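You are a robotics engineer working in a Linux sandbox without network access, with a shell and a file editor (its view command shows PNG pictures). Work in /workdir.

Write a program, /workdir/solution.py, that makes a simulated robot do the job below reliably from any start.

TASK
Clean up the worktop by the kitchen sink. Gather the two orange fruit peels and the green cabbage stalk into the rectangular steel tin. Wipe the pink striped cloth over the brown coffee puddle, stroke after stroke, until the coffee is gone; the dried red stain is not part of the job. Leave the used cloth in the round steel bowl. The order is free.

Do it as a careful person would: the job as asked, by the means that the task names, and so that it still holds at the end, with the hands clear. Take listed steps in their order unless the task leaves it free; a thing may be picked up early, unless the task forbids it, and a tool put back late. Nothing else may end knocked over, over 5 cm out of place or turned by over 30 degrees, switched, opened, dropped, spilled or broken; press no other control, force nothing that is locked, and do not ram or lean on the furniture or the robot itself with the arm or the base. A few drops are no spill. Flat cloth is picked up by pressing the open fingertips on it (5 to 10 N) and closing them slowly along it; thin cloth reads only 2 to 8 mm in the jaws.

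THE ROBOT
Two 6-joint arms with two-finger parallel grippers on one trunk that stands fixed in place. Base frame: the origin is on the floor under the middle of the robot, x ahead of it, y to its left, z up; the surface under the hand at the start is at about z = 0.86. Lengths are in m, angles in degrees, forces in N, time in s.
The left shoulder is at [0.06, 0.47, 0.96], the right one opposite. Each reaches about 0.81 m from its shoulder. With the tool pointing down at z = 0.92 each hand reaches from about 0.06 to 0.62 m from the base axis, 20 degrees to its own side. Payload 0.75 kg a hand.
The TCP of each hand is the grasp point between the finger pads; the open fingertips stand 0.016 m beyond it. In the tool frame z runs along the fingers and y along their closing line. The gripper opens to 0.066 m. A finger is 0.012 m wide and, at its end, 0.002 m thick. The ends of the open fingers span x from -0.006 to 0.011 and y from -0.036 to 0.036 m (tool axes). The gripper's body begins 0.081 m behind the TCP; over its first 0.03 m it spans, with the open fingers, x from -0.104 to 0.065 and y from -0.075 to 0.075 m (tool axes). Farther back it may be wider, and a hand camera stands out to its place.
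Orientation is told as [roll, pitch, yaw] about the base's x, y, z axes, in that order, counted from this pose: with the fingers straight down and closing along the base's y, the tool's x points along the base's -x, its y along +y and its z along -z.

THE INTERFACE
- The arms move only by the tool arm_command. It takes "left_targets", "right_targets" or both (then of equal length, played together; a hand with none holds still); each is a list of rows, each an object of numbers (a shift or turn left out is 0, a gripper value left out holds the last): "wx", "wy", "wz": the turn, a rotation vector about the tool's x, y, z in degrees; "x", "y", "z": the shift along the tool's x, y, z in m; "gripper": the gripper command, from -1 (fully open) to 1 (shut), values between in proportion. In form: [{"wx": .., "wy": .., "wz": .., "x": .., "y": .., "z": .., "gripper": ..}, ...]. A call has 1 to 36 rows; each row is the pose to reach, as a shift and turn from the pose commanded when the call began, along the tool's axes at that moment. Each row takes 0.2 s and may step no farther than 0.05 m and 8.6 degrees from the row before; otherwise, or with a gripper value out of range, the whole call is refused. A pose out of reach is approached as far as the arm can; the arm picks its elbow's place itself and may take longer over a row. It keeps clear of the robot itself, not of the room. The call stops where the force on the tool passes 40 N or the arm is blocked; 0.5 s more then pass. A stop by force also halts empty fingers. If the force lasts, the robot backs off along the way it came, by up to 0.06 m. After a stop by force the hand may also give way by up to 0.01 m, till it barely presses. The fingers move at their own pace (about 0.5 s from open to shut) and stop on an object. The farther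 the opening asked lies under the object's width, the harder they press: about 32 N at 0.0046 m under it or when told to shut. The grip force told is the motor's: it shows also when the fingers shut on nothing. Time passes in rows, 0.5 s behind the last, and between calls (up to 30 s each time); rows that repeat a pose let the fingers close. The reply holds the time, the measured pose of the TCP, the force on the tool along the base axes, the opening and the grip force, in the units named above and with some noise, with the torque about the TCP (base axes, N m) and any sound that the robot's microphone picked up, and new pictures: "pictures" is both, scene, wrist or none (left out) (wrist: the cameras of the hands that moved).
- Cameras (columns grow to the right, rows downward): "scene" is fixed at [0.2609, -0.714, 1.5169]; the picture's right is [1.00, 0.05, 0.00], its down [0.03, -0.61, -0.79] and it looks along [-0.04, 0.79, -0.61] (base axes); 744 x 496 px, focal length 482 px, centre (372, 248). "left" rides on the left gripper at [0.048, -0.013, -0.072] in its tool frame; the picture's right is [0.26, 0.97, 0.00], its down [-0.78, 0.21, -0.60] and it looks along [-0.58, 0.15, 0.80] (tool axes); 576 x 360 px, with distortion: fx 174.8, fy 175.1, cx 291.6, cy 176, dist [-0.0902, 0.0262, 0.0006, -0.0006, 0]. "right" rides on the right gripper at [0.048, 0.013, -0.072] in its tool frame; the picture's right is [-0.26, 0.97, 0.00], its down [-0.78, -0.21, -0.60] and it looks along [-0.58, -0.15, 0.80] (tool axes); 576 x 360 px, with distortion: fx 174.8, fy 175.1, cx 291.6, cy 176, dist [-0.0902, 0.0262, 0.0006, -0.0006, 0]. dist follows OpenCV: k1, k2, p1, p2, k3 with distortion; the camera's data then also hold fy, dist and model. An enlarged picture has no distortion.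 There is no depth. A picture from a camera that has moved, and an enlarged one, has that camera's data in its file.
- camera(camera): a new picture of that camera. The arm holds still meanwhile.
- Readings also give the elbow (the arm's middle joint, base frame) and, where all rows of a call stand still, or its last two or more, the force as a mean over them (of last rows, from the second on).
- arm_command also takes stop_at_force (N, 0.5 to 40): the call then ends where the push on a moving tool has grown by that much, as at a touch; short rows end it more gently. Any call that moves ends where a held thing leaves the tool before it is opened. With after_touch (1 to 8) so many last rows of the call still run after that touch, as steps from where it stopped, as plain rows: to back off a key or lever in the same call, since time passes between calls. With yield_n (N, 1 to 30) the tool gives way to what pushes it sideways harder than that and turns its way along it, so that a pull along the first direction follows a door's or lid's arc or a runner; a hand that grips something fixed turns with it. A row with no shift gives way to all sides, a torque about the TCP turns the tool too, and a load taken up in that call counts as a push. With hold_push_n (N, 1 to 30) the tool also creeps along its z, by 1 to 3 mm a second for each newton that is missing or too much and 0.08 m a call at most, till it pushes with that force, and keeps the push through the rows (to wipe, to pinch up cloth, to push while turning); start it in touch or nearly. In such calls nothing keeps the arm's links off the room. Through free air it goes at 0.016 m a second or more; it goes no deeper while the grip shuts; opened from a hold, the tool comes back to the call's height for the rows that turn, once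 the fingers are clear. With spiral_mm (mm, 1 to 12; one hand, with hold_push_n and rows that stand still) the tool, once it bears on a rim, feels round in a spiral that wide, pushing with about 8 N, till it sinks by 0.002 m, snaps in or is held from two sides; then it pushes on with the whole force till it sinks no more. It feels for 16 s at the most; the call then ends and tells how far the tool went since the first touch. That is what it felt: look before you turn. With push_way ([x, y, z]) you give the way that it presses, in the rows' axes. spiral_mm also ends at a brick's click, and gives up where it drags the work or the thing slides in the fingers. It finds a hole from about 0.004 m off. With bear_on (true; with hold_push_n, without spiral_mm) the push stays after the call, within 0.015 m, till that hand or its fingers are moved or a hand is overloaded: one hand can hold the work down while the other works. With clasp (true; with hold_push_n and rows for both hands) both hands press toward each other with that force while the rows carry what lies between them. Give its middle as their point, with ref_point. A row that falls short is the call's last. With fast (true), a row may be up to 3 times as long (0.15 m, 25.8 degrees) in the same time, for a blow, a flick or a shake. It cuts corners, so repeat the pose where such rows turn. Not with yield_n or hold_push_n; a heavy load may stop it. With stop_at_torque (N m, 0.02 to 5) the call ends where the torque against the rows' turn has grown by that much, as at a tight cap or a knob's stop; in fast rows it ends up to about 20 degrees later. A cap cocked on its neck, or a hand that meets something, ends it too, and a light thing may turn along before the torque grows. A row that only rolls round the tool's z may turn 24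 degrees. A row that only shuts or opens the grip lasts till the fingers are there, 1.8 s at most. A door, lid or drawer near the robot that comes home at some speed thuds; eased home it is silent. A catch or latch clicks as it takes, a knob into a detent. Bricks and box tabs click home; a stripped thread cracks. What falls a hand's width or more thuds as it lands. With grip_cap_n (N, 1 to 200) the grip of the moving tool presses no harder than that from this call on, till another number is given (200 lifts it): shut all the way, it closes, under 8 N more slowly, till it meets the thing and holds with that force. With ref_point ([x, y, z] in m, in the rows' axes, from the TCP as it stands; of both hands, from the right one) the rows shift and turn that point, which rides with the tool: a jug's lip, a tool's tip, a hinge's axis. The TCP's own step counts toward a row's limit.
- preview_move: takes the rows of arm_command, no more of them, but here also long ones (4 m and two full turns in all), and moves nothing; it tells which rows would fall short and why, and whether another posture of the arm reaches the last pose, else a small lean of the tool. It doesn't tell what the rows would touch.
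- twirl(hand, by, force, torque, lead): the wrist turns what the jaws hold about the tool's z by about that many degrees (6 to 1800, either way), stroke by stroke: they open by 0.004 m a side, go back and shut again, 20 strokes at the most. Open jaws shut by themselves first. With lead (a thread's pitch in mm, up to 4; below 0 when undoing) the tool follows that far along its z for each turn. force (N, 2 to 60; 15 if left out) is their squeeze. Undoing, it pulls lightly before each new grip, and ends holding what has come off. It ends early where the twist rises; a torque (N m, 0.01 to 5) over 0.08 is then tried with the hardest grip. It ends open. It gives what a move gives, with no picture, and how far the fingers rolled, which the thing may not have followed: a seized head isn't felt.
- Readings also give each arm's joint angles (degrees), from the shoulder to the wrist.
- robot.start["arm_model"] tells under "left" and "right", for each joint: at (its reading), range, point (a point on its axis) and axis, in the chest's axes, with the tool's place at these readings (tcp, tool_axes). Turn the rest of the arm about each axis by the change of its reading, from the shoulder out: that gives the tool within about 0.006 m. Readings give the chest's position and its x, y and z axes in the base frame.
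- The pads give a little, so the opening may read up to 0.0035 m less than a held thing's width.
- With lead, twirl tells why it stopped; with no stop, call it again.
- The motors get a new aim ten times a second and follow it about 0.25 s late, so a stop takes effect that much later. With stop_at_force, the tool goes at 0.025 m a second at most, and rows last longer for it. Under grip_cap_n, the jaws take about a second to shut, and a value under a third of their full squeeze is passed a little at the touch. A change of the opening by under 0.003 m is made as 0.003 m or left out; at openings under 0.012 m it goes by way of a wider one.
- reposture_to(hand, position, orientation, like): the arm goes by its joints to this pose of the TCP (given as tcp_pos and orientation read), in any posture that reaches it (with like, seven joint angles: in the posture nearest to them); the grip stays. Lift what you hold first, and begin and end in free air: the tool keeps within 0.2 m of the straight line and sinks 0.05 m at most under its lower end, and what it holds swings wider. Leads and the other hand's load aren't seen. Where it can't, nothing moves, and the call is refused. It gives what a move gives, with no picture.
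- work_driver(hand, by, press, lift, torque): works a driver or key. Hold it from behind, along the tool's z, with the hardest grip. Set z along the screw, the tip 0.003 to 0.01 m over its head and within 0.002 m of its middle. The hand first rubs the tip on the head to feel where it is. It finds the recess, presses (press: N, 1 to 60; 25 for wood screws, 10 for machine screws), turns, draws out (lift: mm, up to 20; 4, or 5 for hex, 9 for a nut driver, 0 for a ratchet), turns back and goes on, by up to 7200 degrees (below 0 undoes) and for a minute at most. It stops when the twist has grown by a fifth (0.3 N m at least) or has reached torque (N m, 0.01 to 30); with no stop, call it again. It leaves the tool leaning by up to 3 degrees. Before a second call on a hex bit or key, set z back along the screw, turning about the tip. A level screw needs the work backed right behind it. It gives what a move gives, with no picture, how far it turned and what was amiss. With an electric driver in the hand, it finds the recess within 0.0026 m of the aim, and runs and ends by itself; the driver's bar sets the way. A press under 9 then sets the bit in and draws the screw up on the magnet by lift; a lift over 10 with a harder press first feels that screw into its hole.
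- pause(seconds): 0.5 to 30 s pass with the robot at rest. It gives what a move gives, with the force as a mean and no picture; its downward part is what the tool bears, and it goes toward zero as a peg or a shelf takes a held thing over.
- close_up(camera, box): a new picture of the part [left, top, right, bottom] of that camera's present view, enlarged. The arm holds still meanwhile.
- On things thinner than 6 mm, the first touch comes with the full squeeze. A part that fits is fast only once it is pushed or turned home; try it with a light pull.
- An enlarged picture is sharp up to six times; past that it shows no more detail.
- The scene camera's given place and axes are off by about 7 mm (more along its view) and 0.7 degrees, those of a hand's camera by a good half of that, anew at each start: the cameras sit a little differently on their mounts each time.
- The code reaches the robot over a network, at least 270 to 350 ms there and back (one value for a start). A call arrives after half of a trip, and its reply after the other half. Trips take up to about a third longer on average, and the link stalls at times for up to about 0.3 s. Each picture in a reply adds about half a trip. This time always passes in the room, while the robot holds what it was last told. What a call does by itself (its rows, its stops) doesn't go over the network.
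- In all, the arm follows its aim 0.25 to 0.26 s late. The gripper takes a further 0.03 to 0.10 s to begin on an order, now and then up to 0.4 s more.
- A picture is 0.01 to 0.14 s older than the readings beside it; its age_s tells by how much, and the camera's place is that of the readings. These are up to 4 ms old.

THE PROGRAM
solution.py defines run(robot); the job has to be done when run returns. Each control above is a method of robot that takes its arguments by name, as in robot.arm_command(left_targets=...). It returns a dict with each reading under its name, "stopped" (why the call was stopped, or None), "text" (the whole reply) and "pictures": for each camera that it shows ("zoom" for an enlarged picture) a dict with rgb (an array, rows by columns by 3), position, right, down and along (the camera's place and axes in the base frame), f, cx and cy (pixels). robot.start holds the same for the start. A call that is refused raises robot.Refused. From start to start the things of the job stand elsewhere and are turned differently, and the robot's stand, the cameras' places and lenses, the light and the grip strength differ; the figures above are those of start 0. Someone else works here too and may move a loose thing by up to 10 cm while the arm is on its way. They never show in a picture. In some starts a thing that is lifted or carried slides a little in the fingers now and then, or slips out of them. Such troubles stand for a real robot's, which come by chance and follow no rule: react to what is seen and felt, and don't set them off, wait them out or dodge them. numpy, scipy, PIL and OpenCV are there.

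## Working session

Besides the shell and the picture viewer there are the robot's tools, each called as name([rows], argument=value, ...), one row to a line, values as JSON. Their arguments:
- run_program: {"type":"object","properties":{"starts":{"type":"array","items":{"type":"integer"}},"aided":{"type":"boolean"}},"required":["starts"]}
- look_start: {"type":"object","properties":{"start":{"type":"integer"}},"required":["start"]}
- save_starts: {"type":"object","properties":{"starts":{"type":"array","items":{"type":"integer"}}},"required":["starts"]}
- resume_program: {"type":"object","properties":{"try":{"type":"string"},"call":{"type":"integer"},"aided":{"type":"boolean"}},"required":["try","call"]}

Start 0 reads:
time: 0.0
left_tcp_pos: [0.2746, 0.0945, 1.1062]
left_orientation: [0.6, 0.3, 0.0]
left_contact_force: [0.8, -0.6, -0.1]
left_torque: [-0.01, 0.03, -0.04]
left_finger_gap: 0.066
left_grasp_force: 0.0
left_joint angles: [60.2, 17.0, 0.0, 58.2, 0.0, 105.4, 60.2]
left_elbow: [0.1319, 0.3439, 1.229]
right_tcp_pos: [0.276, -0.0905, 1.1062]
right_orientation: [-0.6, 0.4, 0.0]
right_contact_force: [0.7, 0.2, 0.4]
right_torque: [-0.02, 0.0, 0.0]
right_finger_gap: 0.066
right_grasp_force: 0.1
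right_joint angles: [60.4, 18.0, 0.0, 56.7, 0.1, 106.0, 60.3]
right_elbow: [0.1338, -0.3401, 1.227]
chest position: [0.0001, 0.0, 0.9601]
chest axes: [[1.0, -0.0002, 0.0], [0.0002, 1.0, 0.0], [0.0, 0.0, 1.0]]
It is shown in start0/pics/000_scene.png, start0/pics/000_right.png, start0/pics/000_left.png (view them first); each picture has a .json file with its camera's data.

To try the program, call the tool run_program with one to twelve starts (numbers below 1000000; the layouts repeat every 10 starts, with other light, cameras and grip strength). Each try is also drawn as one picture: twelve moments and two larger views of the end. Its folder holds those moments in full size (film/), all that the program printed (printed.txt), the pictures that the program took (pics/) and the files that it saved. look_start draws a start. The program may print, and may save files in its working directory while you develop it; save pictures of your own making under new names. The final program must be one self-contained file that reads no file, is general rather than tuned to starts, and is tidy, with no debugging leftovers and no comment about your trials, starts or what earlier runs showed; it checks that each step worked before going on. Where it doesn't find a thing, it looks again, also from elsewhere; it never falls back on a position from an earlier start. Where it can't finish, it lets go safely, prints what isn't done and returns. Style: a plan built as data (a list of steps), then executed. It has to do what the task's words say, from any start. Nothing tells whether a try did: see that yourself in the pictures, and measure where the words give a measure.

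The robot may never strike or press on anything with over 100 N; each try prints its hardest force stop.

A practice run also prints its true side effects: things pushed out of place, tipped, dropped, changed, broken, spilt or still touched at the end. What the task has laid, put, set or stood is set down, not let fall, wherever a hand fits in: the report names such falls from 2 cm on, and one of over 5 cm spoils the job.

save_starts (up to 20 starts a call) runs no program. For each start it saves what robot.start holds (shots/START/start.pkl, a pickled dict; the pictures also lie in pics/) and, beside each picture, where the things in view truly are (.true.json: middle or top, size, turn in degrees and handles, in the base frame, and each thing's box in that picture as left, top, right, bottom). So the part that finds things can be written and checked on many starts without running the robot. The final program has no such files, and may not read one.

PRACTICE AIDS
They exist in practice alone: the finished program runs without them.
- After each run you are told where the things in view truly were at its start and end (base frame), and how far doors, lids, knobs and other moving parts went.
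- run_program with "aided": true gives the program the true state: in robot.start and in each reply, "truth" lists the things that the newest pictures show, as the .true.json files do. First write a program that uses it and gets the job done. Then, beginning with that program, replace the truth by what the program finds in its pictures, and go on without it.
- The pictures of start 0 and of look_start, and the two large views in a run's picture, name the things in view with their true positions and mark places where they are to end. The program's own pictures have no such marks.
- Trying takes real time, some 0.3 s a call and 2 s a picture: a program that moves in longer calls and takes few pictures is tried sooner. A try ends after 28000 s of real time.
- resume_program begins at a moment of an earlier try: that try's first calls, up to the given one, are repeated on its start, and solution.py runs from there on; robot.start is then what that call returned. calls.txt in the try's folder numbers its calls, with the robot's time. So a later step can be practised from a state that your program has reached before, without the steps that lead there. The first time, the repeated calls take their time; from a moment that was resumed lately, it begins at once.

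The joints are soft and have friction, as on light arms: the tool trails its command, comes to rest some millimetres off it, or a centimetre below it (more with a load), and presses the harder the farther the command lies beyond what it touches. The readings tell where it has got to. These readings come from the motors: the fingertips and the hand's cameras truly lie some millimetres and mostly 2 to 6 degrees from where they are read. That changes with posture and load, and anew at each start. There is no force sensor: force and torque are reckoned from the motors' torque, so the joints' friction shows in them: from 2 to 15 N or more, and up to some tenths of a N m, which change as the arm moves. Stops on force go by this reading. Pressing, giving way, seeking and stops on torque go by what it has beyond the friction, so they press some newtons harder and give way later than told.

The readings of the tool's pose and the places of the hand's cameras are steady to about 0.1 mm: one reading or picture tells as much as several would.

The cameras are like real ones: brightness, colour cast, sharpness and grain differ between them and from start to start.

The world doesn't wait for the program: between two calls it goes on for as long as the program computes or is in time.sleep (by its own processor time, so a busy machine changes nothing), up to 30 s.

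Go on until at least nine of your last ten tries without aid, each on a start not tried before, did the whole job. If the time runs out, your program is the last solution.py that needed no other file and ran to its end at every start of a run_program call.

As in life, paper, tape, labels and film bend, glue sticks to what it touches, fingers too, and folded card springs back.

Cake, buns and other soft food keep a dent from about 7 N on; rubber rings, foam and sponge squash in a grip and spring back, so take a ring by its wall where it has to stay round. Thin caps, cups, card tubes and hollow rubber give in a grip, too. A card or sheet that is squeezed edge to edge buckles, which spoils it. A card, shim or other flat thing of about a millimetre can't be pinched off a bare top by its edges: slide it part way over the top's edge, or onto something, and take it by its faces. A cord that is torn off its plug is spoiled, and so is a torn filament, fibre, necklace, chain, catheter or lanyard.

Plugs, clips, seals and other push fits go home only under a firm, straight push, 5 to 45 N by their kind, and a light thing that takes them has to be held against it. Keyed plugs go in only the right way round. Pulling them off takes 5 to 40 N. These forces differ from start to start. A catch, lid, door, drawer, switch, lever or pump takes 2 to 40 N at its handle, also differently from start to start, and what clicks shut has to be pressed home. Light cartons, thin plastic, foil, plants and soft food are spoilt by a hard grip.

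```bash
cd /workdir; ls -laR . | head -50; cat start0/pics/*.json; nproc; free -g; python3 -V; pip list 2>/dev/null
```

```text
.:
total 16
drwxr-xr-x  4 agent agent 4096 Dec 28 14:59 .
drwxr-xr-x 22 root  root  4096 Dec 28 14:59 ..
drwxr-xr-x  2 agent agent 4096 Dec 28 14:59 pics
drwxr-xr-x  3 agent agent 4096 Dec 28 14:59 start0

./pics:
total 8
drwxr-xr-x 2 agent agent 4096 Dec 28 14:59 .
drwxr-xr-x 4 agent agent 4096 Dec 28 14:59 ..

./start0:
total 12
drwxr-xr-x 3 agent agent 4096 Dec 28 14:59 .
drwxr-xr-x 4 agent agent 4096 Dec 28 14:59 ..
drwxr-xr-x 2 agent agent 4096 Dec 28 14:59 pics

./start0/pics:
total 1112
drwxr-xr-x 2 agent agent   4096 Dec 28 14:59 .
drwxr-xr-x 3 agent agent   4096 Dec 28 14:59 ..
-rw-r--r-- 1 agent agent    276 Jan  1  1970 000_left.json
-rw-r--r-- 1 agent agent 290756 Jan  1  1970 000_left.png
-rw-r--r-- 1 agent agent    280 Jan  1  1970 000_right.json
-rw-r--r-- 1 agent agent 275355 Jan  1  1970 000_right.png
-rw-r--r-- 1 agent agent    197 Jan  1  1970 000_scene.json
-rw-r--r-- 1 agent agent 546243 Jan  1  1970 000_scene.png
{"position": [0.228, 0.0806, 1.1791], "right": [-0.2567, 0.9664, 0.0115], "down": [0.7784, 0.1998, 0.5951], "along": [0.5728, 0.1617, -0.8036], "f": 174.8, "cx": 291.6, "cy": 176.0, "fy": 175.1, "dist": [-0.0902, 0.0262, 0.0006, -0.0006, 0], "model": "radial", "age_s": 0.084}{"position": [0.2277, -0.0777, 1.1786], "right": [0.2544, 0.9671, -0.0111], "down": [0.7793, -0.1982, 0.5945], "along": [0.5726, -0.1599, -0.8041], "f": 174.8, "cx": 291.6, "cy": 176.0, "fy": 175.1, "dist": [-0.0902, 0.0262, 0.0006, -0.0006, 0], "model": "radial", "age_s": 0.099}{"position": [0.2609, -0.714, 1.5169], "right": [0.9989, 0.0467, 0.0], "down": [0.0286, -0.6121, -0.7902], "along": [-0.0369, 0.7894, -0.6128], "f": 482.2, "cx": 372.0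, "cy": 248.0, "age_s": 0.093}2
               total        used        free      shared  buff/cache   available
Mem:               3           0           3           0           0           3
Swap:              0           0           0
Python 3.13.15
```

View /workdir/start0/pics/000_scene.png

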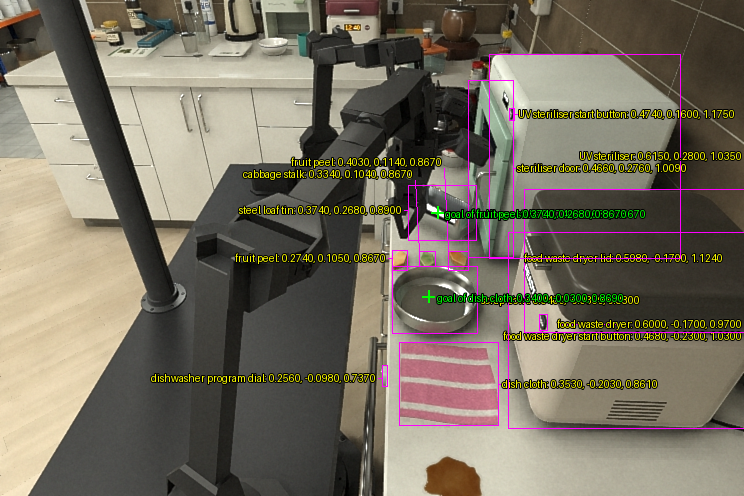

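View /workdir/start0/pics/000_right.png

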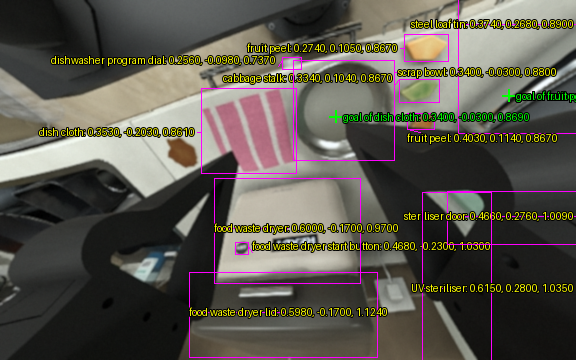

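View /workdir/start0/pics/000_left.png

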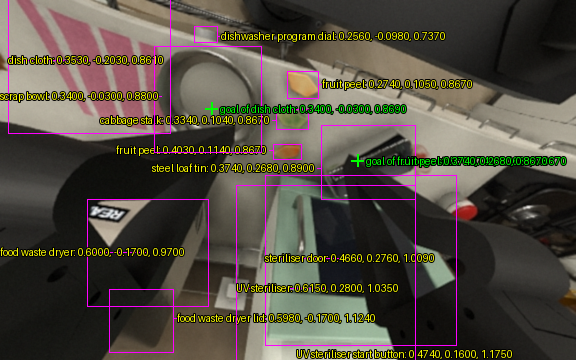

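save_starts(starts=[0,1,2,3,4,5,6,7,8,9,10,11,12,13,14,15,16,17,18,19])

```text
shots/0: start.pkl, pics/000_scene.true.json, pics/000_right.true.json, pics/000_left.true.json
shots/1: start.pkl, pics/000_scene.true.json, pics/000_right.true.json, pics/000_left.true.json
shots/2: start.pkl, pics/000_scene.true.json, pics/000_right.true.json, pics/000_left.true.json
shots/3: start.pkl, pics/000_scene.true.json, pics/000_right.true.json, pics/000_left.true.json
shots/4: start.pkl, pics/000_scene.true.json, pics/000_right.true.json, pics/000_left.true.json
shots/5: start.pkl, pics/000_scene.true.json, pics/000_right.true.json, pics/000_left.true.json
shots/6: start.pkl, pics/000_scene.true.json, pics/000_right.true.json, pics/000_left.true.json
shots/7: start.pkl, pics/000_scene.true.json, pics/000_right.true.json, pics/000_left.true.json
shots/8: start.pkl, pics/000_scene.true.json, pics/000_right.true.json, pics/000_left.true.json
shots/9: start.pkl, pics/000_scene.true.json, pics/000_right.true.json, pics/000_left.true.json
shots/10: start.pkl, pics/000_scene.true.json, pics/000_right.true.json, pics/000_left.true.json
shots/11: start.pkl, pics/000_scene.true.json, pics/000_right.true.json, pics/000_left.true.json
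shots/12: start.pkl, pics/000_scene.true.json, pics/000_right.true.json, pics/000_left.true.json
shots/13: start.pkl, pics/000_scene.true.json, pics/000_right.true.json, pics/000_left.true.json
shots/14: start.pkl, pics/000_scene.true.json, pics/000_right.true.json, pics/000_left.true.json
shots/15: start.pkl, pics/000_scene.true.json, pics/000_right.true.json, pics/000_left.true.json
shots/16: start.pkl, pics/000_scene.true.json, pics/000_right.true.json, pics/000_left.true.json
shots/17: start.pkl, pics/000_scene.true.json, pics/000_right.true.json, pics/000_left.true.json
shots/18: start.pkl, pics/000_scene.true.json, pics/000_right.true.json, pics/000_left.true.json
shots/19: start.pkl, pics/000_scene.true.json, pics/000_right.true.json, pics/000_left.true.json
```

```bash
cd /workdir; ls shots/0 shots/0/pics; cat shots/0/pics/000_scene.true.json; python3 -c "
import pickle,numpy as np
s=pickle.load(open('shots/0/start.pkl','rb'))
for k,v in s.items():
    if k=='pictures':
        for c,p in v.items(): print(c,{a:(b.shape if a=='rgb' else b) for a,b in p.items()})
    else: print(k,repr(v))
import cv2,scipy,PIL; print(cv2.__version__,scipy.__version__,np.__version__)
"
```

```text
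shots/0:
pics
start.pkl

shots/0/pics:
000_left.json
000_left.png
000_left.true.json
000_right.json
000_right.png
000_right.true.json
000_scene.json
000_scene.png
000_scene.true.json
{"time_s": 0.0, "things": [{"name": "fruit peel", "centre": [0.274, 0.105, 0.867], "size": [0.058, 0.031, 0.014], "yaw": -106.0, "tilt": 0, "foot_top_z": [0.86, 0.874], "box": [392, 250, 407, 270]}, {"name": "steel loaf tin", "centre": [0.374, 0.268, 0.89], "size": [0.075, 0.16, 0.06], "yaw": 46.0, "tilt": 0, "foot_top_z": [0.86, 0.92], "box": [408, 185, 476, 240]}, {"name": "cabbage stalk", "centre": [0.334, 0.104, 0.867], "size": [0.058, 0.031, 0.014], "yaw": -90.0, "tilt": 0, "foot_top_z": [0.86, 0.874], "box": [419, 251, 435, 266]}, {"name": "fruit peel", "centre": [0.403, 0.114, 0.867], "size": [0.058, 0.031, 0.014], "yaw": -63.0, "tilt": 0, "foot_top_z": [0.86, 0.874], "box": [448, 251, 468, 270]}, {"name": "dish cloth", "centre": [0.353, -0.203, 0.861], "corners": [[0.428, -0.13, 0.862], [0.279, -0.123, 0.861], [0.274, -0.272, 0.862], [0.424, -0.28, 0.861]], "top_z": 0.862, "own_corners": [[0.279, -0.123, 0.861], [0.274, -0.272, 0.862], [0.424, -0.28, 0.861], [0.428, -0.13, 0.862]], "lies_open": 1.0, "box": [399, 342, 498, 425]}, {"name": "scrap bowl", "centre": [0.34, -0.03, 0.88], "size": [0.16, 0.152, 0.041], "yaw": -90.0, "tilt": 0, "foot_top_z": [0.86, 0.901], "box": [392, 266, 477, 333]}, {"name": "UV steriliser start button", "centre": [0.474, 0.16, 1.175], "handles": [[0.471, 0.16, 1.175]], "moves": "slides", "axis": [1.0, 0.0, 0.0], "now": -0.0, "shut_open": [0.0, 0.002], "box": [509, 108, 514, 120]}, {"name": "food waste dryer start button", "centre": [0.468, -0.23, 1.03], "handles": [[0.466, -0.23, 1.03]], "moves": "slides", "axis": [1.0, 0.0, 0.0], "now": -0.0, "shut_open":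 [0.0, 0.002], "box": [539, 314, 547, 330]}, {"name": "steriliser door", "centre": [0.466, 0.276, 1.009], "handles": [[0.427, 0.145, 1.01]], "moves": "turns", "axis": [0.0, 0.0, -1.0], "pivot": [0.459, 0.445, 0.86], "now": 0.0, "shut_open": [0.0, 100.0], "box": [468, 80, 513, 257]}, {"name": "food waste dryer lid", "centre": [0.598, -0.17, 1.124], "handles": [[0.456, -0.17, 1.105]], "moves": "turns", "axis": [0.0, 1.0, 0.0], "pivot": [0.73, -0.17, 1.081], "now": -0.0, "shut_open": [0.0, 95.0], "box": [524, 189, 744, 332]}, {"name": "food waste dryer", "centre": [0.6, -0.17, 0.97], "size": [0.24, 0.26, 0.22], "yaw": -90.0, "tilt": 0, "foot_top_z": [0.86, 1.08], "box": [508, 232, 744, 428]}, {"name": "dishwasher program dial", "centre": [0.256, -0.098, 0.737], "handles": [[0.253, -0.098, 0.737]], "moves": "turns", "axis": [1.0, 0.0, 0.0], "pivot": [0.267, -0.098, 0.737], "now": 0.0, "shut_open": [0.0, 240.0], "box": [382, 365, 387, 386]}, {"name": "UV steriliser", "centre": [0.615, 0.28, 1.035], "size": [0.33, 0.28, 0.35], "yaw": -90.0, "tilt": 0, "foot_top_z": [0.86, 1.21], "box": [489, 54, 680, 258]}]}stopped None
text 'time: 0.0\nleft_tcp_pos: [0.2746, 0.0945, 1.1062]\nleft_orientation: [0.6, 0.3, 0.0]\nleft_contact_force: [0.8, -0.6, -0.1]\nleft_torque: [-0.01, 0.03, -0.04]\nleft_finger_gap: 0.066\nleft_grasp_force: 0.0\nleft_joint angles: [60.2, 17.0, 0.0, 58.2, 0.0, 105.4, 60.2]\nleft_elbow: [0.1319, 0.3439, 1.229]\nright_tcp_pos: [0.276, -0.0905, 1.1062]\nright_orientation: [-0.6, 0.4, 0.0]\nright_contact_force: [0.7, 0.2, 0.4]\nright_torque: [-0.02, 0.0, 0.0]\nright_finger_gap: 0.066\nright_grasp_force: 0.1\nright_joint angles: [60.4, 18.0, 0.0, 56.7, 0.1, 106.0, 60.3]\nright_elbow: [0.1338, -0.3401, 1.227]\nchest position: [0.0001, 0.0, 0.9601]\nchest axes: [[1.0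, -0.0002, 0.0], [0.0002, 1.0, 0.0], [0.0, 0.0, 1.0]]'
time 0.0
left_tcp_pos [0.2746, 0.0945, 1.1062]
left_orientation [0.6, 0.3, 0.0]
left_contact_force [0.8, -0.6, -0.1]
left_torque [-0.01, 0.03, -0.04]
left_finger_gap 0.066
left_grasp_force 0.0
left_joint angles [60.2, 17.0, 0.0, 58.2, 0.0, 105.4, 60.2]
left_elbow [0.1319, 0.3439, 1.229]
right_tcp_pos [0.276, -0.0905, 1.1062]
right_orientation [-0.6, 0.4, 0.0]
right_contact_force [0.7, 0.2, 0.4]
right_torque [-0.02, 0.0, 0.0]
right_finger_gap 0.066
right_grasp_force 0.1
right_joint angles [60.4, 18.0, 0.0, 56.7, 0.1, 106.0, 60.3]
right_elbow [0.1338, -0.3401, 1.227]
chest position [0.0001, 0.0, 0.9601]
chest axes [[1.0, -0.0002, 0.0], [0.0002, 1.0, 0.0], [0.0, 0.0, 1.0]]
scene {'position': array([ 0.2609, -0.714 ,  1.5169]), 'right': array([0.9989, 0.0467, 0.    ]), 'down': array([ 0.0286, -0.6121, -0.7902]), 'along': array([-0.0369,  0.7894, -0.6128]), 'f': 482.2, 'cx': 372.0, 'cy': 248.0, 'age_s': 0.093, 'rgb': (496, 744, 3)}
right {'position': array([ 0.2277, -0.0777,  1.1786]), 'right': array([ 0.2544,  0.9671, -0.0111]), 'down': array([ 0.7793, -0.1982,  0.5945]), 'along': array([ 0.5726, -0.1599, -0.8041]), 'f': 174.8, 'cx': 291.6, 'cy': 176.0, 'fy': 175.1, 'dist': array([-0.0902,  0.0262,  0.0006, -0.0006,  0.    ]), 'model': 'radial', 'age_s': 0.099, 'rgb': (360, 576, 3)}
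left {'position': array([0.228 , 0.0806, 1.1791]), 'right': array([-0.2567,  0.9664,  0.0115]), 'down': array([0.7784, 0.1998, 0.5951]), 'along': array([ 0.5728,  0.1617, -0.8036]), 'f': 174.8, 'cx': 291.6, 'cy': 176.0, 'fy': 175.1, 'dist': array([-0.0902,  0.0262,  0.0006, -0.0006,  0.    ]), 'model': 'radial', 'age_s': 0.084, 'rgb': (360, 576, 3)}
arm_model {'left': {'at': [60.25, 17.03, 0.0, 58.22, 0.01, 105.45, 60.19], 'range': [[-175.0, 175.0], [-104.0, 70.0], [0.0, 0.0], [2.0, 178.0], [-175.0, 175.0], [-105.0, 126.0], [-175.0, 175.0]], 'point': [[0.06, 0.47, -0.0481], [0.06, 0.47, 0.0], [0.06, 0.47, 0.0], [0.1318, 0.3443, 0.2694], [0.2278, 0.1764, 0.3204], [0.2758, 0.0924, 0.3458], [0.2752, 0.0935, 0.2411]], 'axis': [[0.0, 0.0, -1.0], [0.8682, 0.4962, 0.0], [0.0, 0.0, 0.0], [0.8682, 0.4962, 0.0], [-0.4799, 0.8396, -0.2547], [0.8682, 0.4962, -0.0001], [0.0061, -0.0104, 0.9999]], 'slides': [False, False, False, False, False, False, False], 'tcp': [0.2747, 0.0945, 0.1461], 'tool_axes': [[-1.0, 0.0002, 0.0053], [0.0003, 0.9999, 0.0104], [-0.0053, 0.0104, -0.9999]]}, 'right': {'at': [60.35, 18.04, 0.0, 56.7, 0.06, 105.97, 60.3], 'range': [[-175.0, 175.0], [-104.0, 70.0], [0.0, 0.0], [2.0, 178.0], [-175.0, 175.0], [-105.0, 126.0], [-175.0, 175.0]], 'point': [[0.06, -0.47, -0.048], [0.06, -0.47, 0.0], [0.06, -0.47, 0.0], [0.134, -0.3401, 0.2668], [0.2294, -0.1724, 0.3195], [0.2771, -0.0885, 0.3458], [0.2764, -0.0896, 0.241]], 'axis': [[0.0, 0.0, 1.0], [-0.8691, 0.4947, 0.0], [0.0, 0.0, 0.0], [-0.8691, 0.4947, 0.0], [0.4772, 0.8384, 0.2632], [-0.8692, 0.4944, 0.0011], [-0.0071, -0.0103, -0.9999]], 'slides': [False, False, False, False, False, False, False], 'tcp': [0.2758, -0.0906, 0.1461], 'tool_axes': [[-1.0, -0.0003, 0.0063], [-0.0004, 0.9999, -0.0103], [-0.0063, -0.0103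, -0.9999]]}}
4.12.0 1.16.1 2.3.5
```

```bash
cd /workdir; mkdir -p dev; cat > dev/mont.py <<'E'
import pickle,sys,numpy as np,cv2
def mont(ims,cols,path):
    h=max(i.shape[0] for i in ims); w=max(i.shape[1] for i in ims)
    rows=(len(ims)+cols-1)//cols
    M=np.zeros((rows*h,cols*w,3),np.uint8)
    for k,i in enumerate(ims):
        M[k//cols*h:k//cols*h+i.shape[0],k%cols*w:k%cols*w+i.shape[1]]=i
    cv2.imwrite(path,M[:,:,::-1])
if __name__=='__main__':
    for a,b in ((0,6),(6,12)):
        ims=[]
        for n in range(a,b):
            s=pickle.load(open(f'shots/{n}/start.pkl','rb'))
            i=np.ascontiguousarray(s['pictures']['scene']['rgb']); cv2.putText(i,str(n),(10,30),0,1,(255,255,0),2); ims.append(i)
        mont(ims,2,f'dev/m{a}.png')
E
python3 dev/mont.py
```

```text
(no output)
```

View /workdir/dev/m0.png

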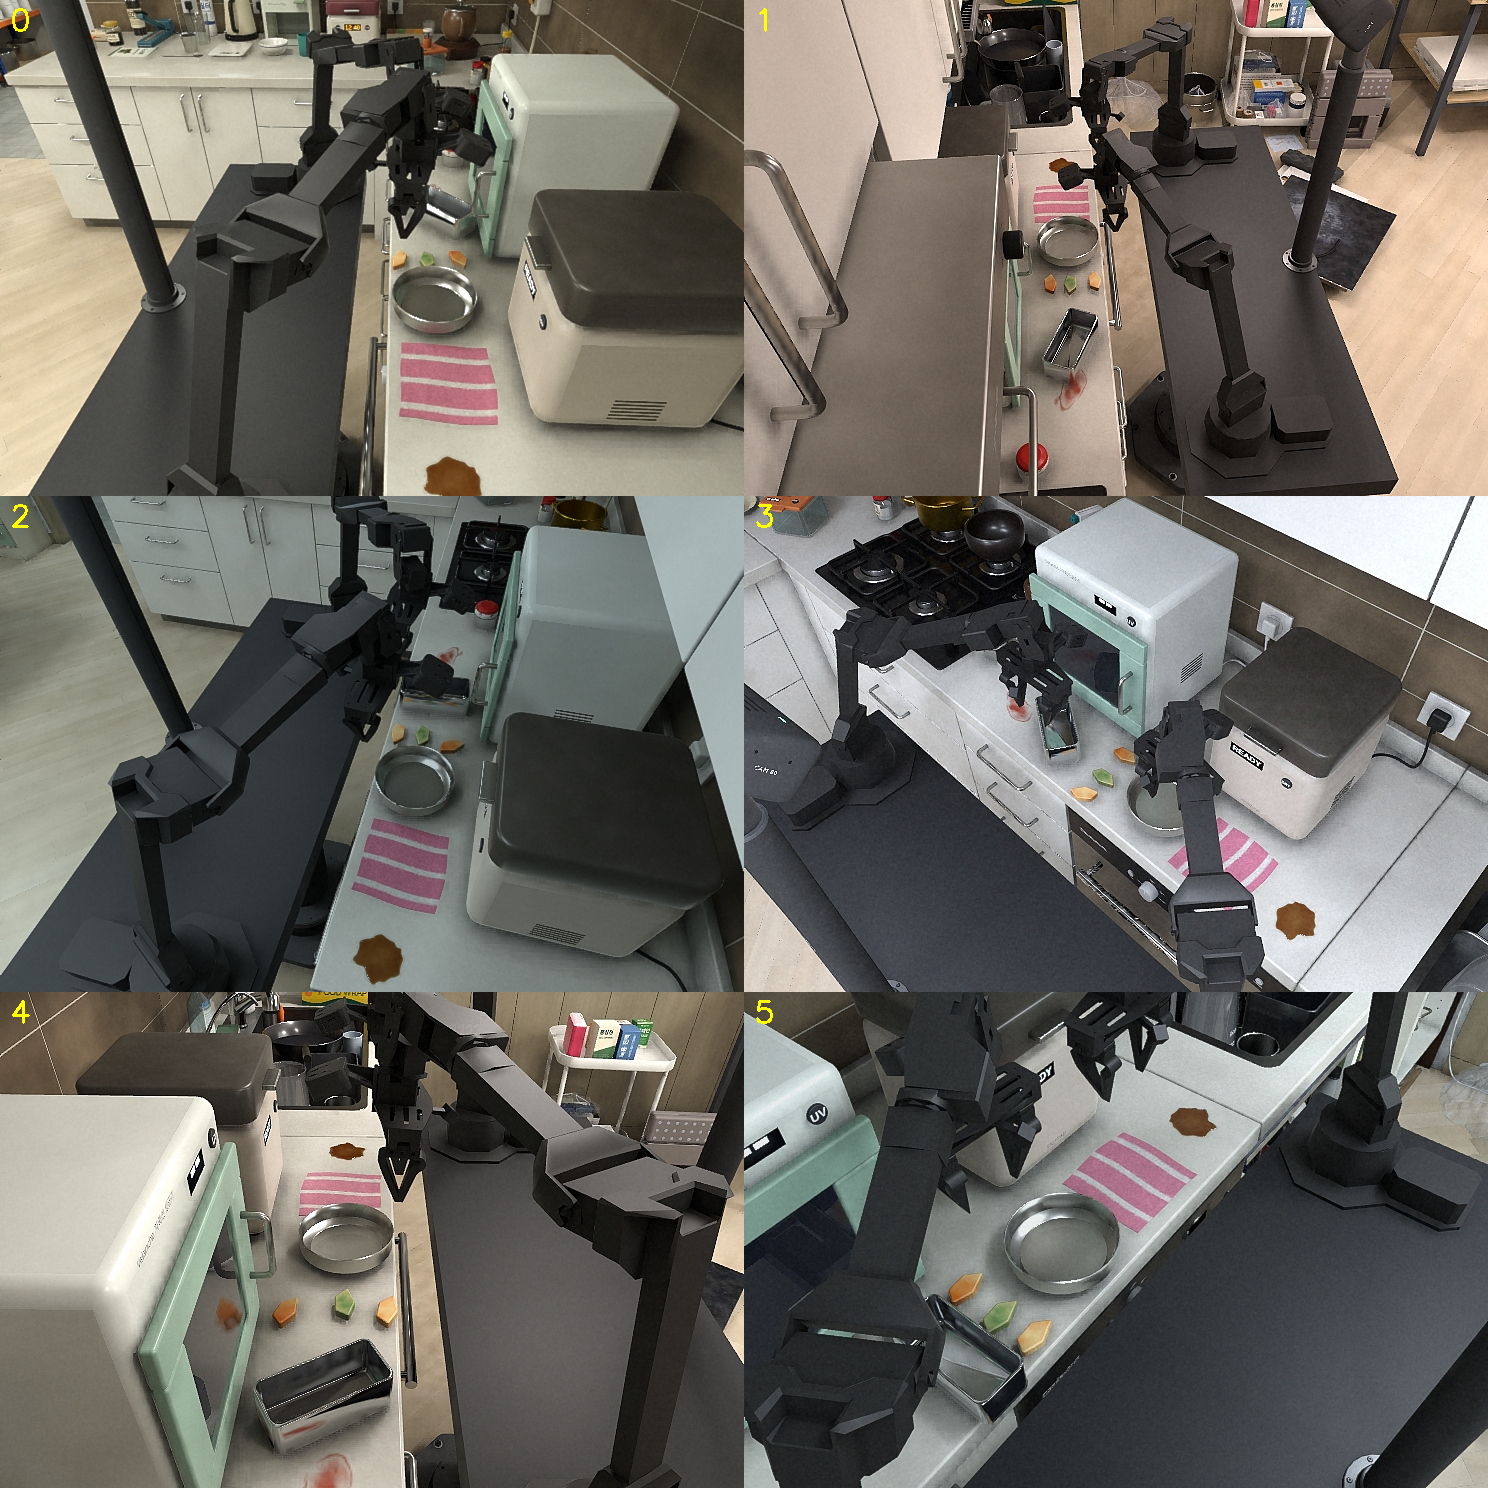

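View /workdir/dev/m6.png

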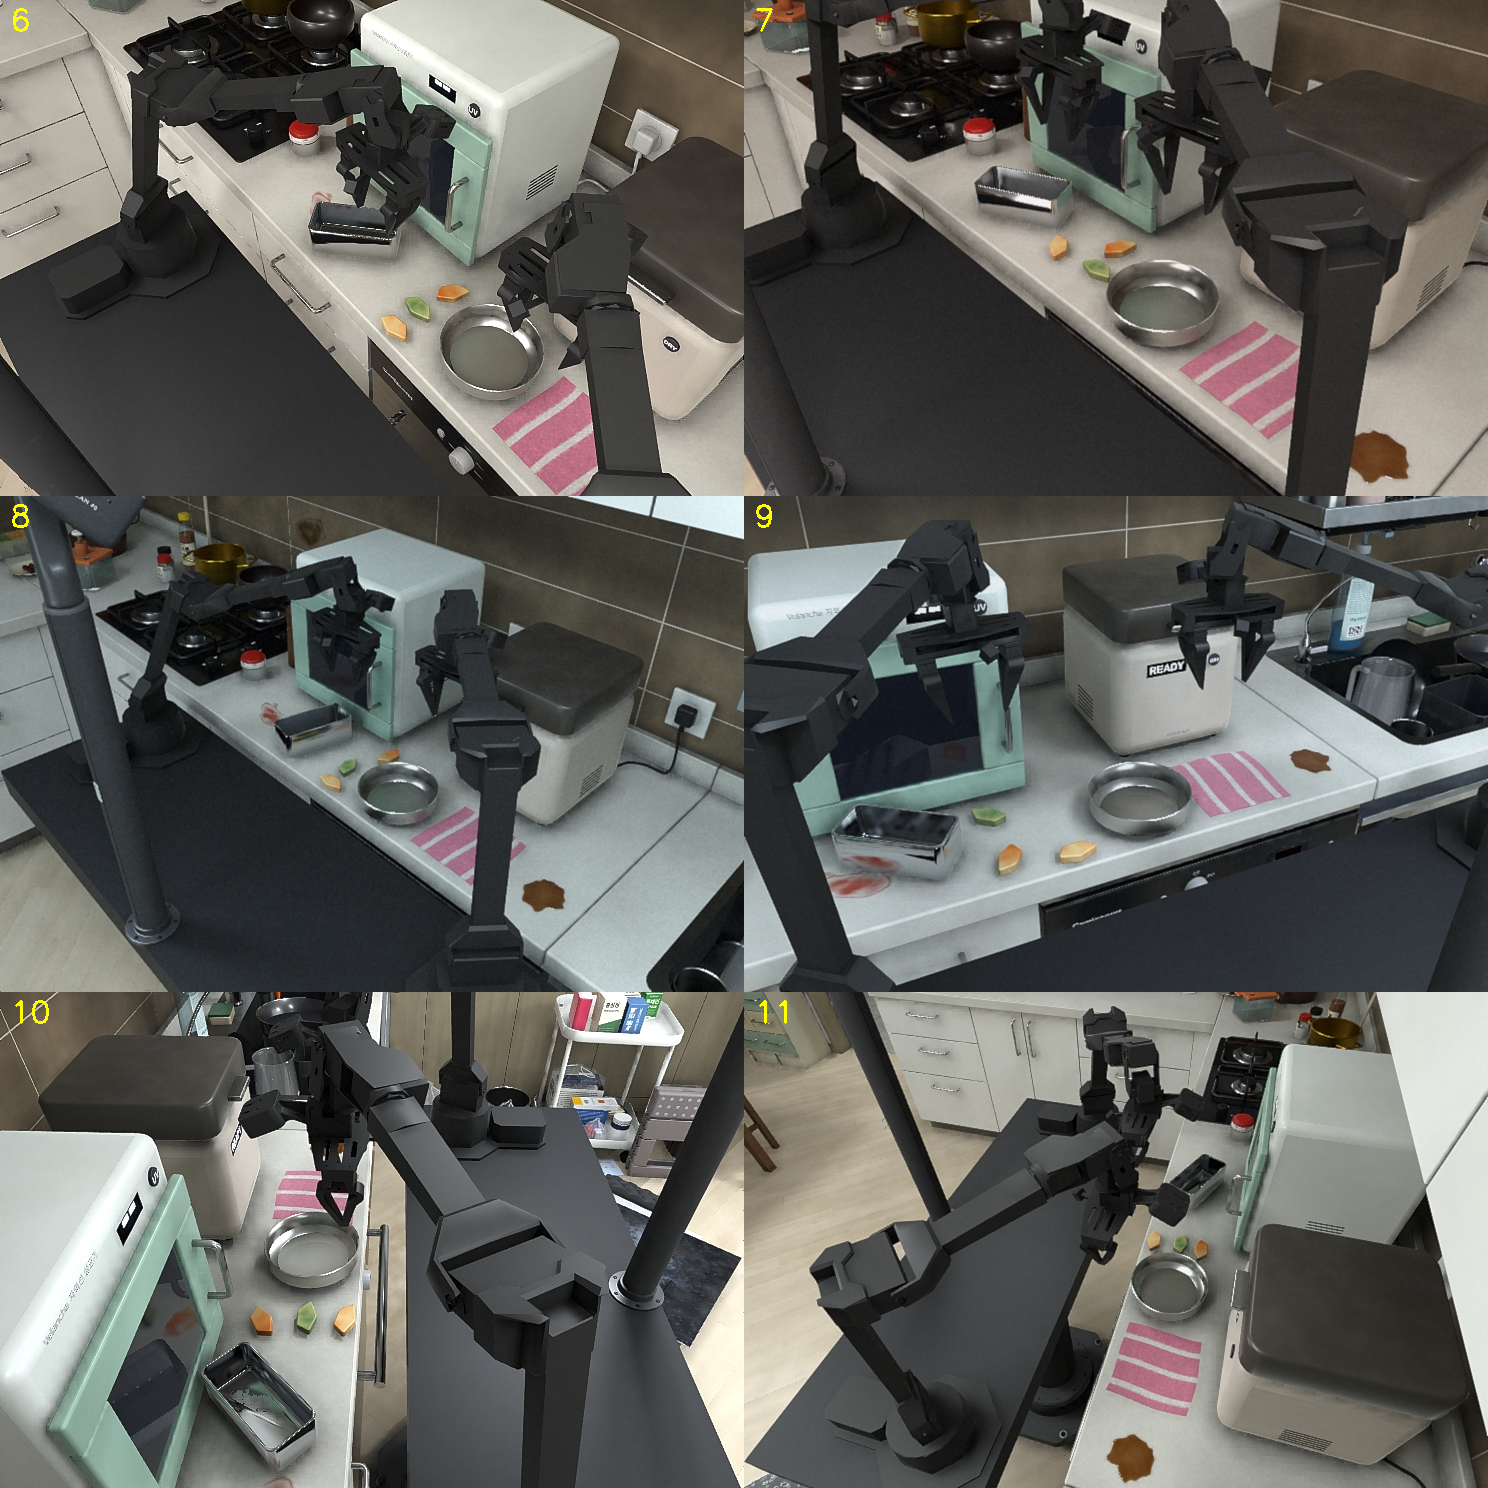

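```bash
cd /workdir; python3 -c "
import json,pickle
for n in range(12):
    s=pickle.load(open(f'shots/{n}/start.pkl','rb'))
    T={}
    for c in ('scene','left','right'):
        for t in json.load(open(f'shots/{n}/pics/000_{c}.true.json'))['things']:
            T[(t['name'],tuple(t['centre']))]=t
    print('==',n,s['left_tcp_pos'],s['right_tcp_pos'],s['chest position'],s['pictures']['scene']['position'],s['pictures']['scene']['f'])
    for k,t in sorted(T.items()):
        if 'button' in k[0] or 'dial' in k[0] or 'lid' in k[0]: continue
        print('  ',t['name'],t['centre'],t.get('size',''),t.get('yaw',''),t.get('handles',''),t.get('corners',''))
"
```

```text
== 0 [0.2746, 0.0945, 1.1062] [0.276, -0.0905, 1.1062] [0.0001, 0.0, 0.9601] [ 0.2609 -0.714   1.5169] 482.2
   UV steriliser [0.615, 0.28, 1.035] [0.33, 0.28, 0.35] -90.0  
   cabbage stalk [0.334, 0.104, 0.867] [0.058, 0.031, 0.014] -90.0  
   dish cloth [0.353, -0.203, 0.861]    [[0.428, -0.13, 0.862], [0.279, -0.123, 0.861], [0.274, -0.272, 0.862], [0.424, -0.28, 0.861]]
   food waste dryer [0.6, -0.17, 0.97] [0.24, 0.26, 0.22] -90.0  
   fruit peel [0.274, 0.105, 0.867] [0.058, 0.031, 0.014] -106.0  
   fruit peel [0.403, 0.114, 0.867] [0.058, 0.031, 0.014] -63.0  
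   scrap bowl [0.34, -0.03, 0.88] [0.16, 0.152, 0.041] -90.0  
   steel loaf tin [0.374, 0.268, 0.89] [0.075, 0.16, 0.06] 46.0  
   steriliser door [0.466, 0.276, 1.009]   [[0.427, 0.145, 1.01]] 
== 1 [0.281, 0.0719, 1.1061] [0.2974, -0.1924, 1.1065] [0.0001, -0.0001, 0.9601] [0.3613 1.1704 2.1267] 681.4
   UV steriliser [0.665, 0.23, 1.035] [0.33, 0.28, 0.35] -90.0  
   cabbage stalk [0.391, 0.057, 0.867] [0.058, 0.031, 0.014] 88.0  
   dish cloth [0.403, -0.253, 0.861]    [[0.478, -0.18, 0.862], [0.329, -0.173, 0.861], [0.324, -0.322, 0.862], [0.474, -0.33, 0.861]]
   food waste dryer [0.65, -0.22, 0.97] [0.24, 0.26, 0.22] -90.0  
   fruit peel [0.329, 0.049, 0.867] [0.058, 0.031, 0.014] -90.0  
   fruit peel [0.439, 0.049, 0.867] [0.058, 0.031, 0.014] -90.0  
   scrap bowl [0.39, -0.08, 0.88] [0.16, 0.152, 0.041] -90.0  
   steel loaf tin [0.394, 0.256, 0.89] [0.075, 0.16, 0.06] -25.0  
   steriliser door [0.516, 0.226, 1.009]   [[0.477, 0.095, 1.01]] 
== 2 [0.2692, 0.1075, 1.1061] [0.2738, -0.0967, 1.1061] [-0.0001, 0.0001, 0.96] [ 0.3937 -0.5855  1.6396] 459.9
   UV steriliser [0.615, 0.28, 1.035] [0.33, 0.28, 0.35] -90.0  
   cabbage stalk [0.334, 0.104, 0.867] [0.058, 0.031, 0.014] -90.0  
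   dish cloth [0.353, -0.203, 0.861]    [[0.428, -0.13, 0.862], [0.279, -0.123, 0.861], [0.274, -0.272, 0.862], [0.424, -0.28, 0.861]]
   food waste dryer [0.6, -0.17, 0.97] [0.24, 0.26, 0.22] -90.0  
   fruit peel [0.279, 0.099, 0.867] [0.058, 0.031, 0.014] -90.0  
   fruit peel [0.402, 0.091, 0.867] [0.058, 0.031, 0.014] 30.0  
   scrap bowl [0.34, -0.03, 0.88] [0.16, 0.152, 0.041] -90.0  
   steel loaf tin [0.341, 0.222, 0.89] [0.075, 0.16, 0.06] -86.0  
   steriliser door [0.466, 0.276, 1.009]   [[0.427, 0.145, 1.01]] 
== 3 [0.2717, 0.1009, 1.1326] [0.3025, -0.1843, 1.1064] [0.0001, 0.0002, 0.9599] [-0.2121 -0.5651  2.0113] 681.4
   UV steriliser [0.665, 0.23, 1.035] [0.33, 0.28, 0.35] -90.0  
   cabbage stalk [0.384, 0.054, 0.867] [0.058, 0.031, 0.014] -90.0  
   dish cloth [0.403, -0.253, 0.861]    [[0.478, -0.18, 0.862], [0.329, -0.173, 0.861], [0.324, -0.322, 0.862], [0.474, -0.33, 0.861]]
   food waste dryer [0.65, -0.22, 0.97] [0.24, 0.26, 0.22] -90.0  
   fruit peel [0.326, 0.056, 0.867] [0.058, 0.031, 0.014] 122.0  
   fruit peel [0.458, 0.062, 0.867] [0.058, 0.031, 0.014] -85.0  
   scrap bowl [0.421, -0.086, 0.88] [0.16, 0.152, 0.041] 2.0  
   steel loaf tin [0.398, 0.211, 0.89] [0.075, 0.16, 0.06] -33.0  
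   steriliser door [0.516, 0.226, 1.009]   [[0.477, 0.095, 1.01]] 
== 4 [0.2618, 0.1252, 1.107] [0.2658, -0.1162, 1.1062] [0.0, 0.0, 0.96] [0.3035 0.717  1.4752] 585.8
   UV steriliser [0.615, 0.28, 1.035] [0.33, 0.28, 0.35] -90.0  
   cabbage stalk [0.334, 0.104, 0.867] [0.058, 0.031, 0.014] -90.0  
   dish cloth [0.353, -0.203, 0.861]    [[0.428, -0.13, 0.862], [0.279, -0.123, 0.861], [0.274, -0.272, 0.862], [0.424, -0.28, 0.861]]
   food waste dryer [0.6, -0.17, 0.97] [0.24, 0.26, 0.22] -90.0  
   fruit peel [0.27, 0.118, 0.867] [0.058, 0.031, 0.014] -103.0  
   fruit peel [0.42, 0.122, 0.867] [0.058, 0.031, 0.014] -114.0  
   scrap bowl [0.337, -0.038, 0.88] [0.16, 0.152, 0.041] 179.0  
   steel loaf tin [0.351, 0.287, 0.89] [0.075, 0.16, 0.06] 119.0  
   steriliser door [0.466, 0.276, 1.009]   [[0.427, 0.145, 1.01]] 
== 5 [0.2794, 0.0794, 1.1058] [0.2614, -0.126, 1.1307] [-0.0, 0.0001, 0.9598] [-0.1296  0.3923  1.6202] 681.4
   UV steriliser [0.565, 0.28, 1.035] [0.33, 0.28, 0.35] -90.0  
   cabbage stalk [0.284, 0.104, 0.867] [0.058, 0.031, 0.014] -90.0  
   dish cloth [0.303, -0.203, 0.861]    [[0.378, -0.13, 0.862], [0.229, -0.123, 0.861], [0.224, -0.272, 0.862], [0.374, -0.28, 0.861]]
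   food waste dryer [0.55, -0.17, 0.97] [0.24, 0.26, 0.22] -90.0  
   fruit peel [0.229, 0.099, 0.867] [0.058, 0.031, 0.014] -90.0  
   fruit peel [0.352, 0.099, 0.867] [0.058, 0.031, 0.014] -90.0  
   scrap bowl [0.29, -0.03, 0.88] [0.16, 0.152, 0.041] -90.0  
   steel loaf tin [0.27, 0.185, 0.89] [0.075, 0.16, 0.06] -91.0  
   steriliser door [0.416, 0.276, 1.009]   [[0.377, 0.145, 1.01]] 
== 6 [0.276, 0.0896, 1.106] [0.2964, -0.1943, 1.1068] [-0.0002, -0.0, 0.9599] [-0.1247 -0.414   1.7383] 640.2
   UV steriliser [0.615, 0.23, 1.035] [0.33, 0.28, 0.35] -90.0  
   cabbage stalk [0.334, 0.054, 0.867] [0.058, 0.031, 0.014] -90.0  
   dish cloth [0.353, -0.253, 0.861]    [[0.428, -0.18, 0.862], [0.279, -0.173, 0.861], [0.274, -0.322, 0.862], [0.424, -0.33, 0.861]]
   food waste dryer [0.6, -0.22, 0.97] [0.24, 0.26, 0.22] -90.0  
   fruit peel [0.279, 0.049, 0.867] [0.058, 0.031, 0.014] -90.0  
   fruit peel [0.401, 0.043, 0.867] [0.058, 0.031, 0.014] -31.0  
   scrap bowl [0.359, -0.086, 0.88] [0.16, 0.152, 0.041] -6.0  
   steel loaf tin [0.348, 0.246, 0.89] [0.075, 0.16, 0.06] 41.0  
   steriliser door [0.466, 0.226, 1.009]   [[0.427, 0.095, 1.01]] 
== 7 [0.2675, 0.1112, 1.106] [0.2582, -0.132, 1.1067] [0.0001, -0.0001, 0.9601] [-0.2534 -0.5942  1.529 ] 681.4
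   UV steriliser [0.565, 0.23, 1.035] [0.33, 0.28, 0.35] -90.0  
   cabbage stalk [0.284, 0.054, 0.867] [0.058, 0.031, 0.014] -90.0  
   dish cloth [0.303, -0.253, 0.861]    [[0.378, -0.18, 0.862], [0.229, -0.173, 0.861], [0.224, -0.322, 0.862], [0.374, -0.33, 0.861]]
   food waste dryer [0.55, -0.22, 0.97] [0.24, 0.26, 0.22] -90.0  
   fruit peel [0.276, 0.143, 0.867] [0.058, 0.031, 0.014] -136.0  
   fruit peel [0.348, 0.074, 0.867] [0.058, 0.031, 0.014] -21.0  
   scrap bowl [0.29, -0.08, 0.88] [0.16, 0.152, 0.041] -90.0  
   steel loaf tin [0.308, 0.278, 0.89] [0.075, 0.16, 0.06] 27.0  
   steriliser door [0.416, 0.226, 1.009]   [[0.377, 0.095, 1.01]] 
== 8 [0.2826, 0.065, 1.1054] [0.3096, -0.1724, 1.1062] [0.0001, 0.0001, 0.96] [-0.4509 -0.7876  1.7307] 681.4
   UV steriliser [0.565, 0.23, 1.035] [0.33, 0.28, 0.35] -90.0  
   cabbage stalk [0.29, 0.066, 0.867] [0.058, 0.031, 0.014] 16.0  
   dish cloth [0.303, -0.253, 0.861]    [[0.378, -0.18, 0.862], [0.229, -0.173, 0.861], [0.224, -0.322, 0.862], [0.374, -0.33, 0.861]]
   food waste dryer [0.55, -0.22, 0.97] [0.24, 0.26, 0.22] -90.0  
   fruit peel [0.229, 0.049, 0.867] [0.058, 0.031, 0.014] -90.0  
   fruit peel [0.376, 0.033, 0.867] [0.058, 0.031, 0.014] 173.0  
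   scrap bowl [0.29, -0.08, 0.88] [0.16, 0.152, 0.041] -90.0  
   steel loaf tin [0.304, 0.197, 0.89] [0.075, 0.16, 0.06] 77.0  
   steriliser door [0.416, 0.226, 1.009]   [[0.377, 0.095, 1.01]] 
== 9 [0.3248, 0.2638, 1.1069] [0.2816, -0.0706, 1.1054] [-0.0001, 0.0, 0.9601] [-0.4202  0.4122  1.4983] 681.4
   UV steriliser [0.615, 0.33, 1.035] [0.33, 0.28, 0.35] -90.0  
   cabbage stalk [0.412, 0.243, 0.867] [0.058, 0.031, 0.014] 48.0  
   cutlery drawer [0.461, 0.411, 0.718]   [[0.235, 0.411, 0.752]] 
   dish cloth [0.353, -0.153, 0.861]    [[0.428, -0.08, 0.862], [0.279, -0.073, 0.861], [0.274, -0.222, 0.862], [0.424, -0.23, 0.861]]
   food waste dryer [0.6, -0.12, 0.97] [0.24, 0.26, 0.22] -90.0  
   fruit peel [0.279, 0.149, 0.867] [0.058, 0.031, 0.014] -90.0  
   fruit peel [0.302, 0.243, 0.867] [0.058, 0.031, 0.014] 143.0  
   pepper mill [0.55, 0.6, 0.95] [0.056, 0.056, 0.18] -90.0  
   scrap bowl [0.34, 0.02, 0.88] [0.16, 0.152, 0.041] -90.0  
   steel loaf tin [0.375, 0.377, 0.89] [0.075, 0.16, 0.06] 145.0  
   steriliser door [0.466, 0.326, 1.009]   [[0.427, 0.195, 1.01]] 
== 10 [0.2697, 0.1084, 1.1063] [0.2686, -0.1092, 1.1065] [-0.0001, 0.0001, 0.9598] [0.2152 0.6631 1.5623] 564.1
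   UV steriliser [0.615, 0.28, 1.035] [0.33, 0.28, 0.35] -90.0  
   cabbage stalk [0.334, 0.104, 0.867] [0.058, 0.031, 0.014] -90.0  
   dish cloth [0.353, -0.203, 0.861]    [[0.428, -0.13, 0.862], [0.279, -0.123, 0.861], [0.274, -0.272, 0.862], [0.424, -0.28, 0.861]]
   food waste dryer [0.6, -0.17, 0.97] [0.24, 0.26, 0.22] -90.0  
   fruit peel [0.274, 0.105, 0.867] [0.058, 0.031, 0.014] -106.0  
   fruit peel [0.403, 0.114, 0.867] [0.058, 0.031, 0.014] -63.0  
   scrap bowl [0.34, -0.03, 0.88] [0.16, 0.152, 0.041] -90.0  
   steel loaf tin [0.374, 0.268, 0.89] [0.075, 0.16, 0.06] 46.0  
   steriliser door [0.466, 0.276, 1.009]   [[0.427, 0.145, 1.01]] 
== 11 [0.2818, 0.0701, 1.1058] [0.3007, -0.1879, 1.1067] [0.0002, -0.0, 0.96] [ 0.4456 -0.6462  1.6489] 447.8
   UV steriliser [0.665, 0.23, 1.035] [0.33, 0.28, 0.35] -90.0  
   cabbage stalk [0.391, 0.057, 0.867] [0.058, 0.031, 0.014] 88.0  
   dish cloth [0.403, -0.253, 0.861]    [[0.478, -0.18, 0.862], [0.329, -0.173, 0.861], [0.324, -0.322, 0.862], [0.474, -0.33, 0.861]]
   food waste dryer [0.65, -0.22, 0.97] [0.24, 0.26, 0.22] -90.0  
   fruit peel [0.329, 0.049, 0.867] [0.058, 0.031, 0.014] -90.0  
   fruit peel [0.439, 0.049, 0.867] [0.058, 0.031, 0.014] -90.0  
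   scrap bowl [0.39, -0.08, 0.88] [0.16, 0.152, 0.041] -90.0  
   steel loaf tin [0.394, 0.256, 0.89] [0.075, 0.16, 0.06] -25.0  
   steriliser door [0.516, 0.226, 1.009]   [[0.477, 0.095, 1.01]] 
```

```bash
cd /workdir; cat > /tmp/a.py <<'E'
import sys; sys.path.insert(0,'dev')
from mont import *
for a,b in ((0,5),(5,10)):
    ims=[]
    for n in range(a,b):
        s=pickle.load(open(f'shots/{n}/start.pkl','rb'))
        for c in ('right','left'):
            i=np.ascontiguousarray(s['pictures'][c]['rgb']); cv2.putText(i,str(n),(10,30),0,1,(255,255,0),2); ims.append(i)
    mont(ims,2,f'dev/h{a}.png')
E
python3 /tmp/a.py
```

```text
(no output)
```

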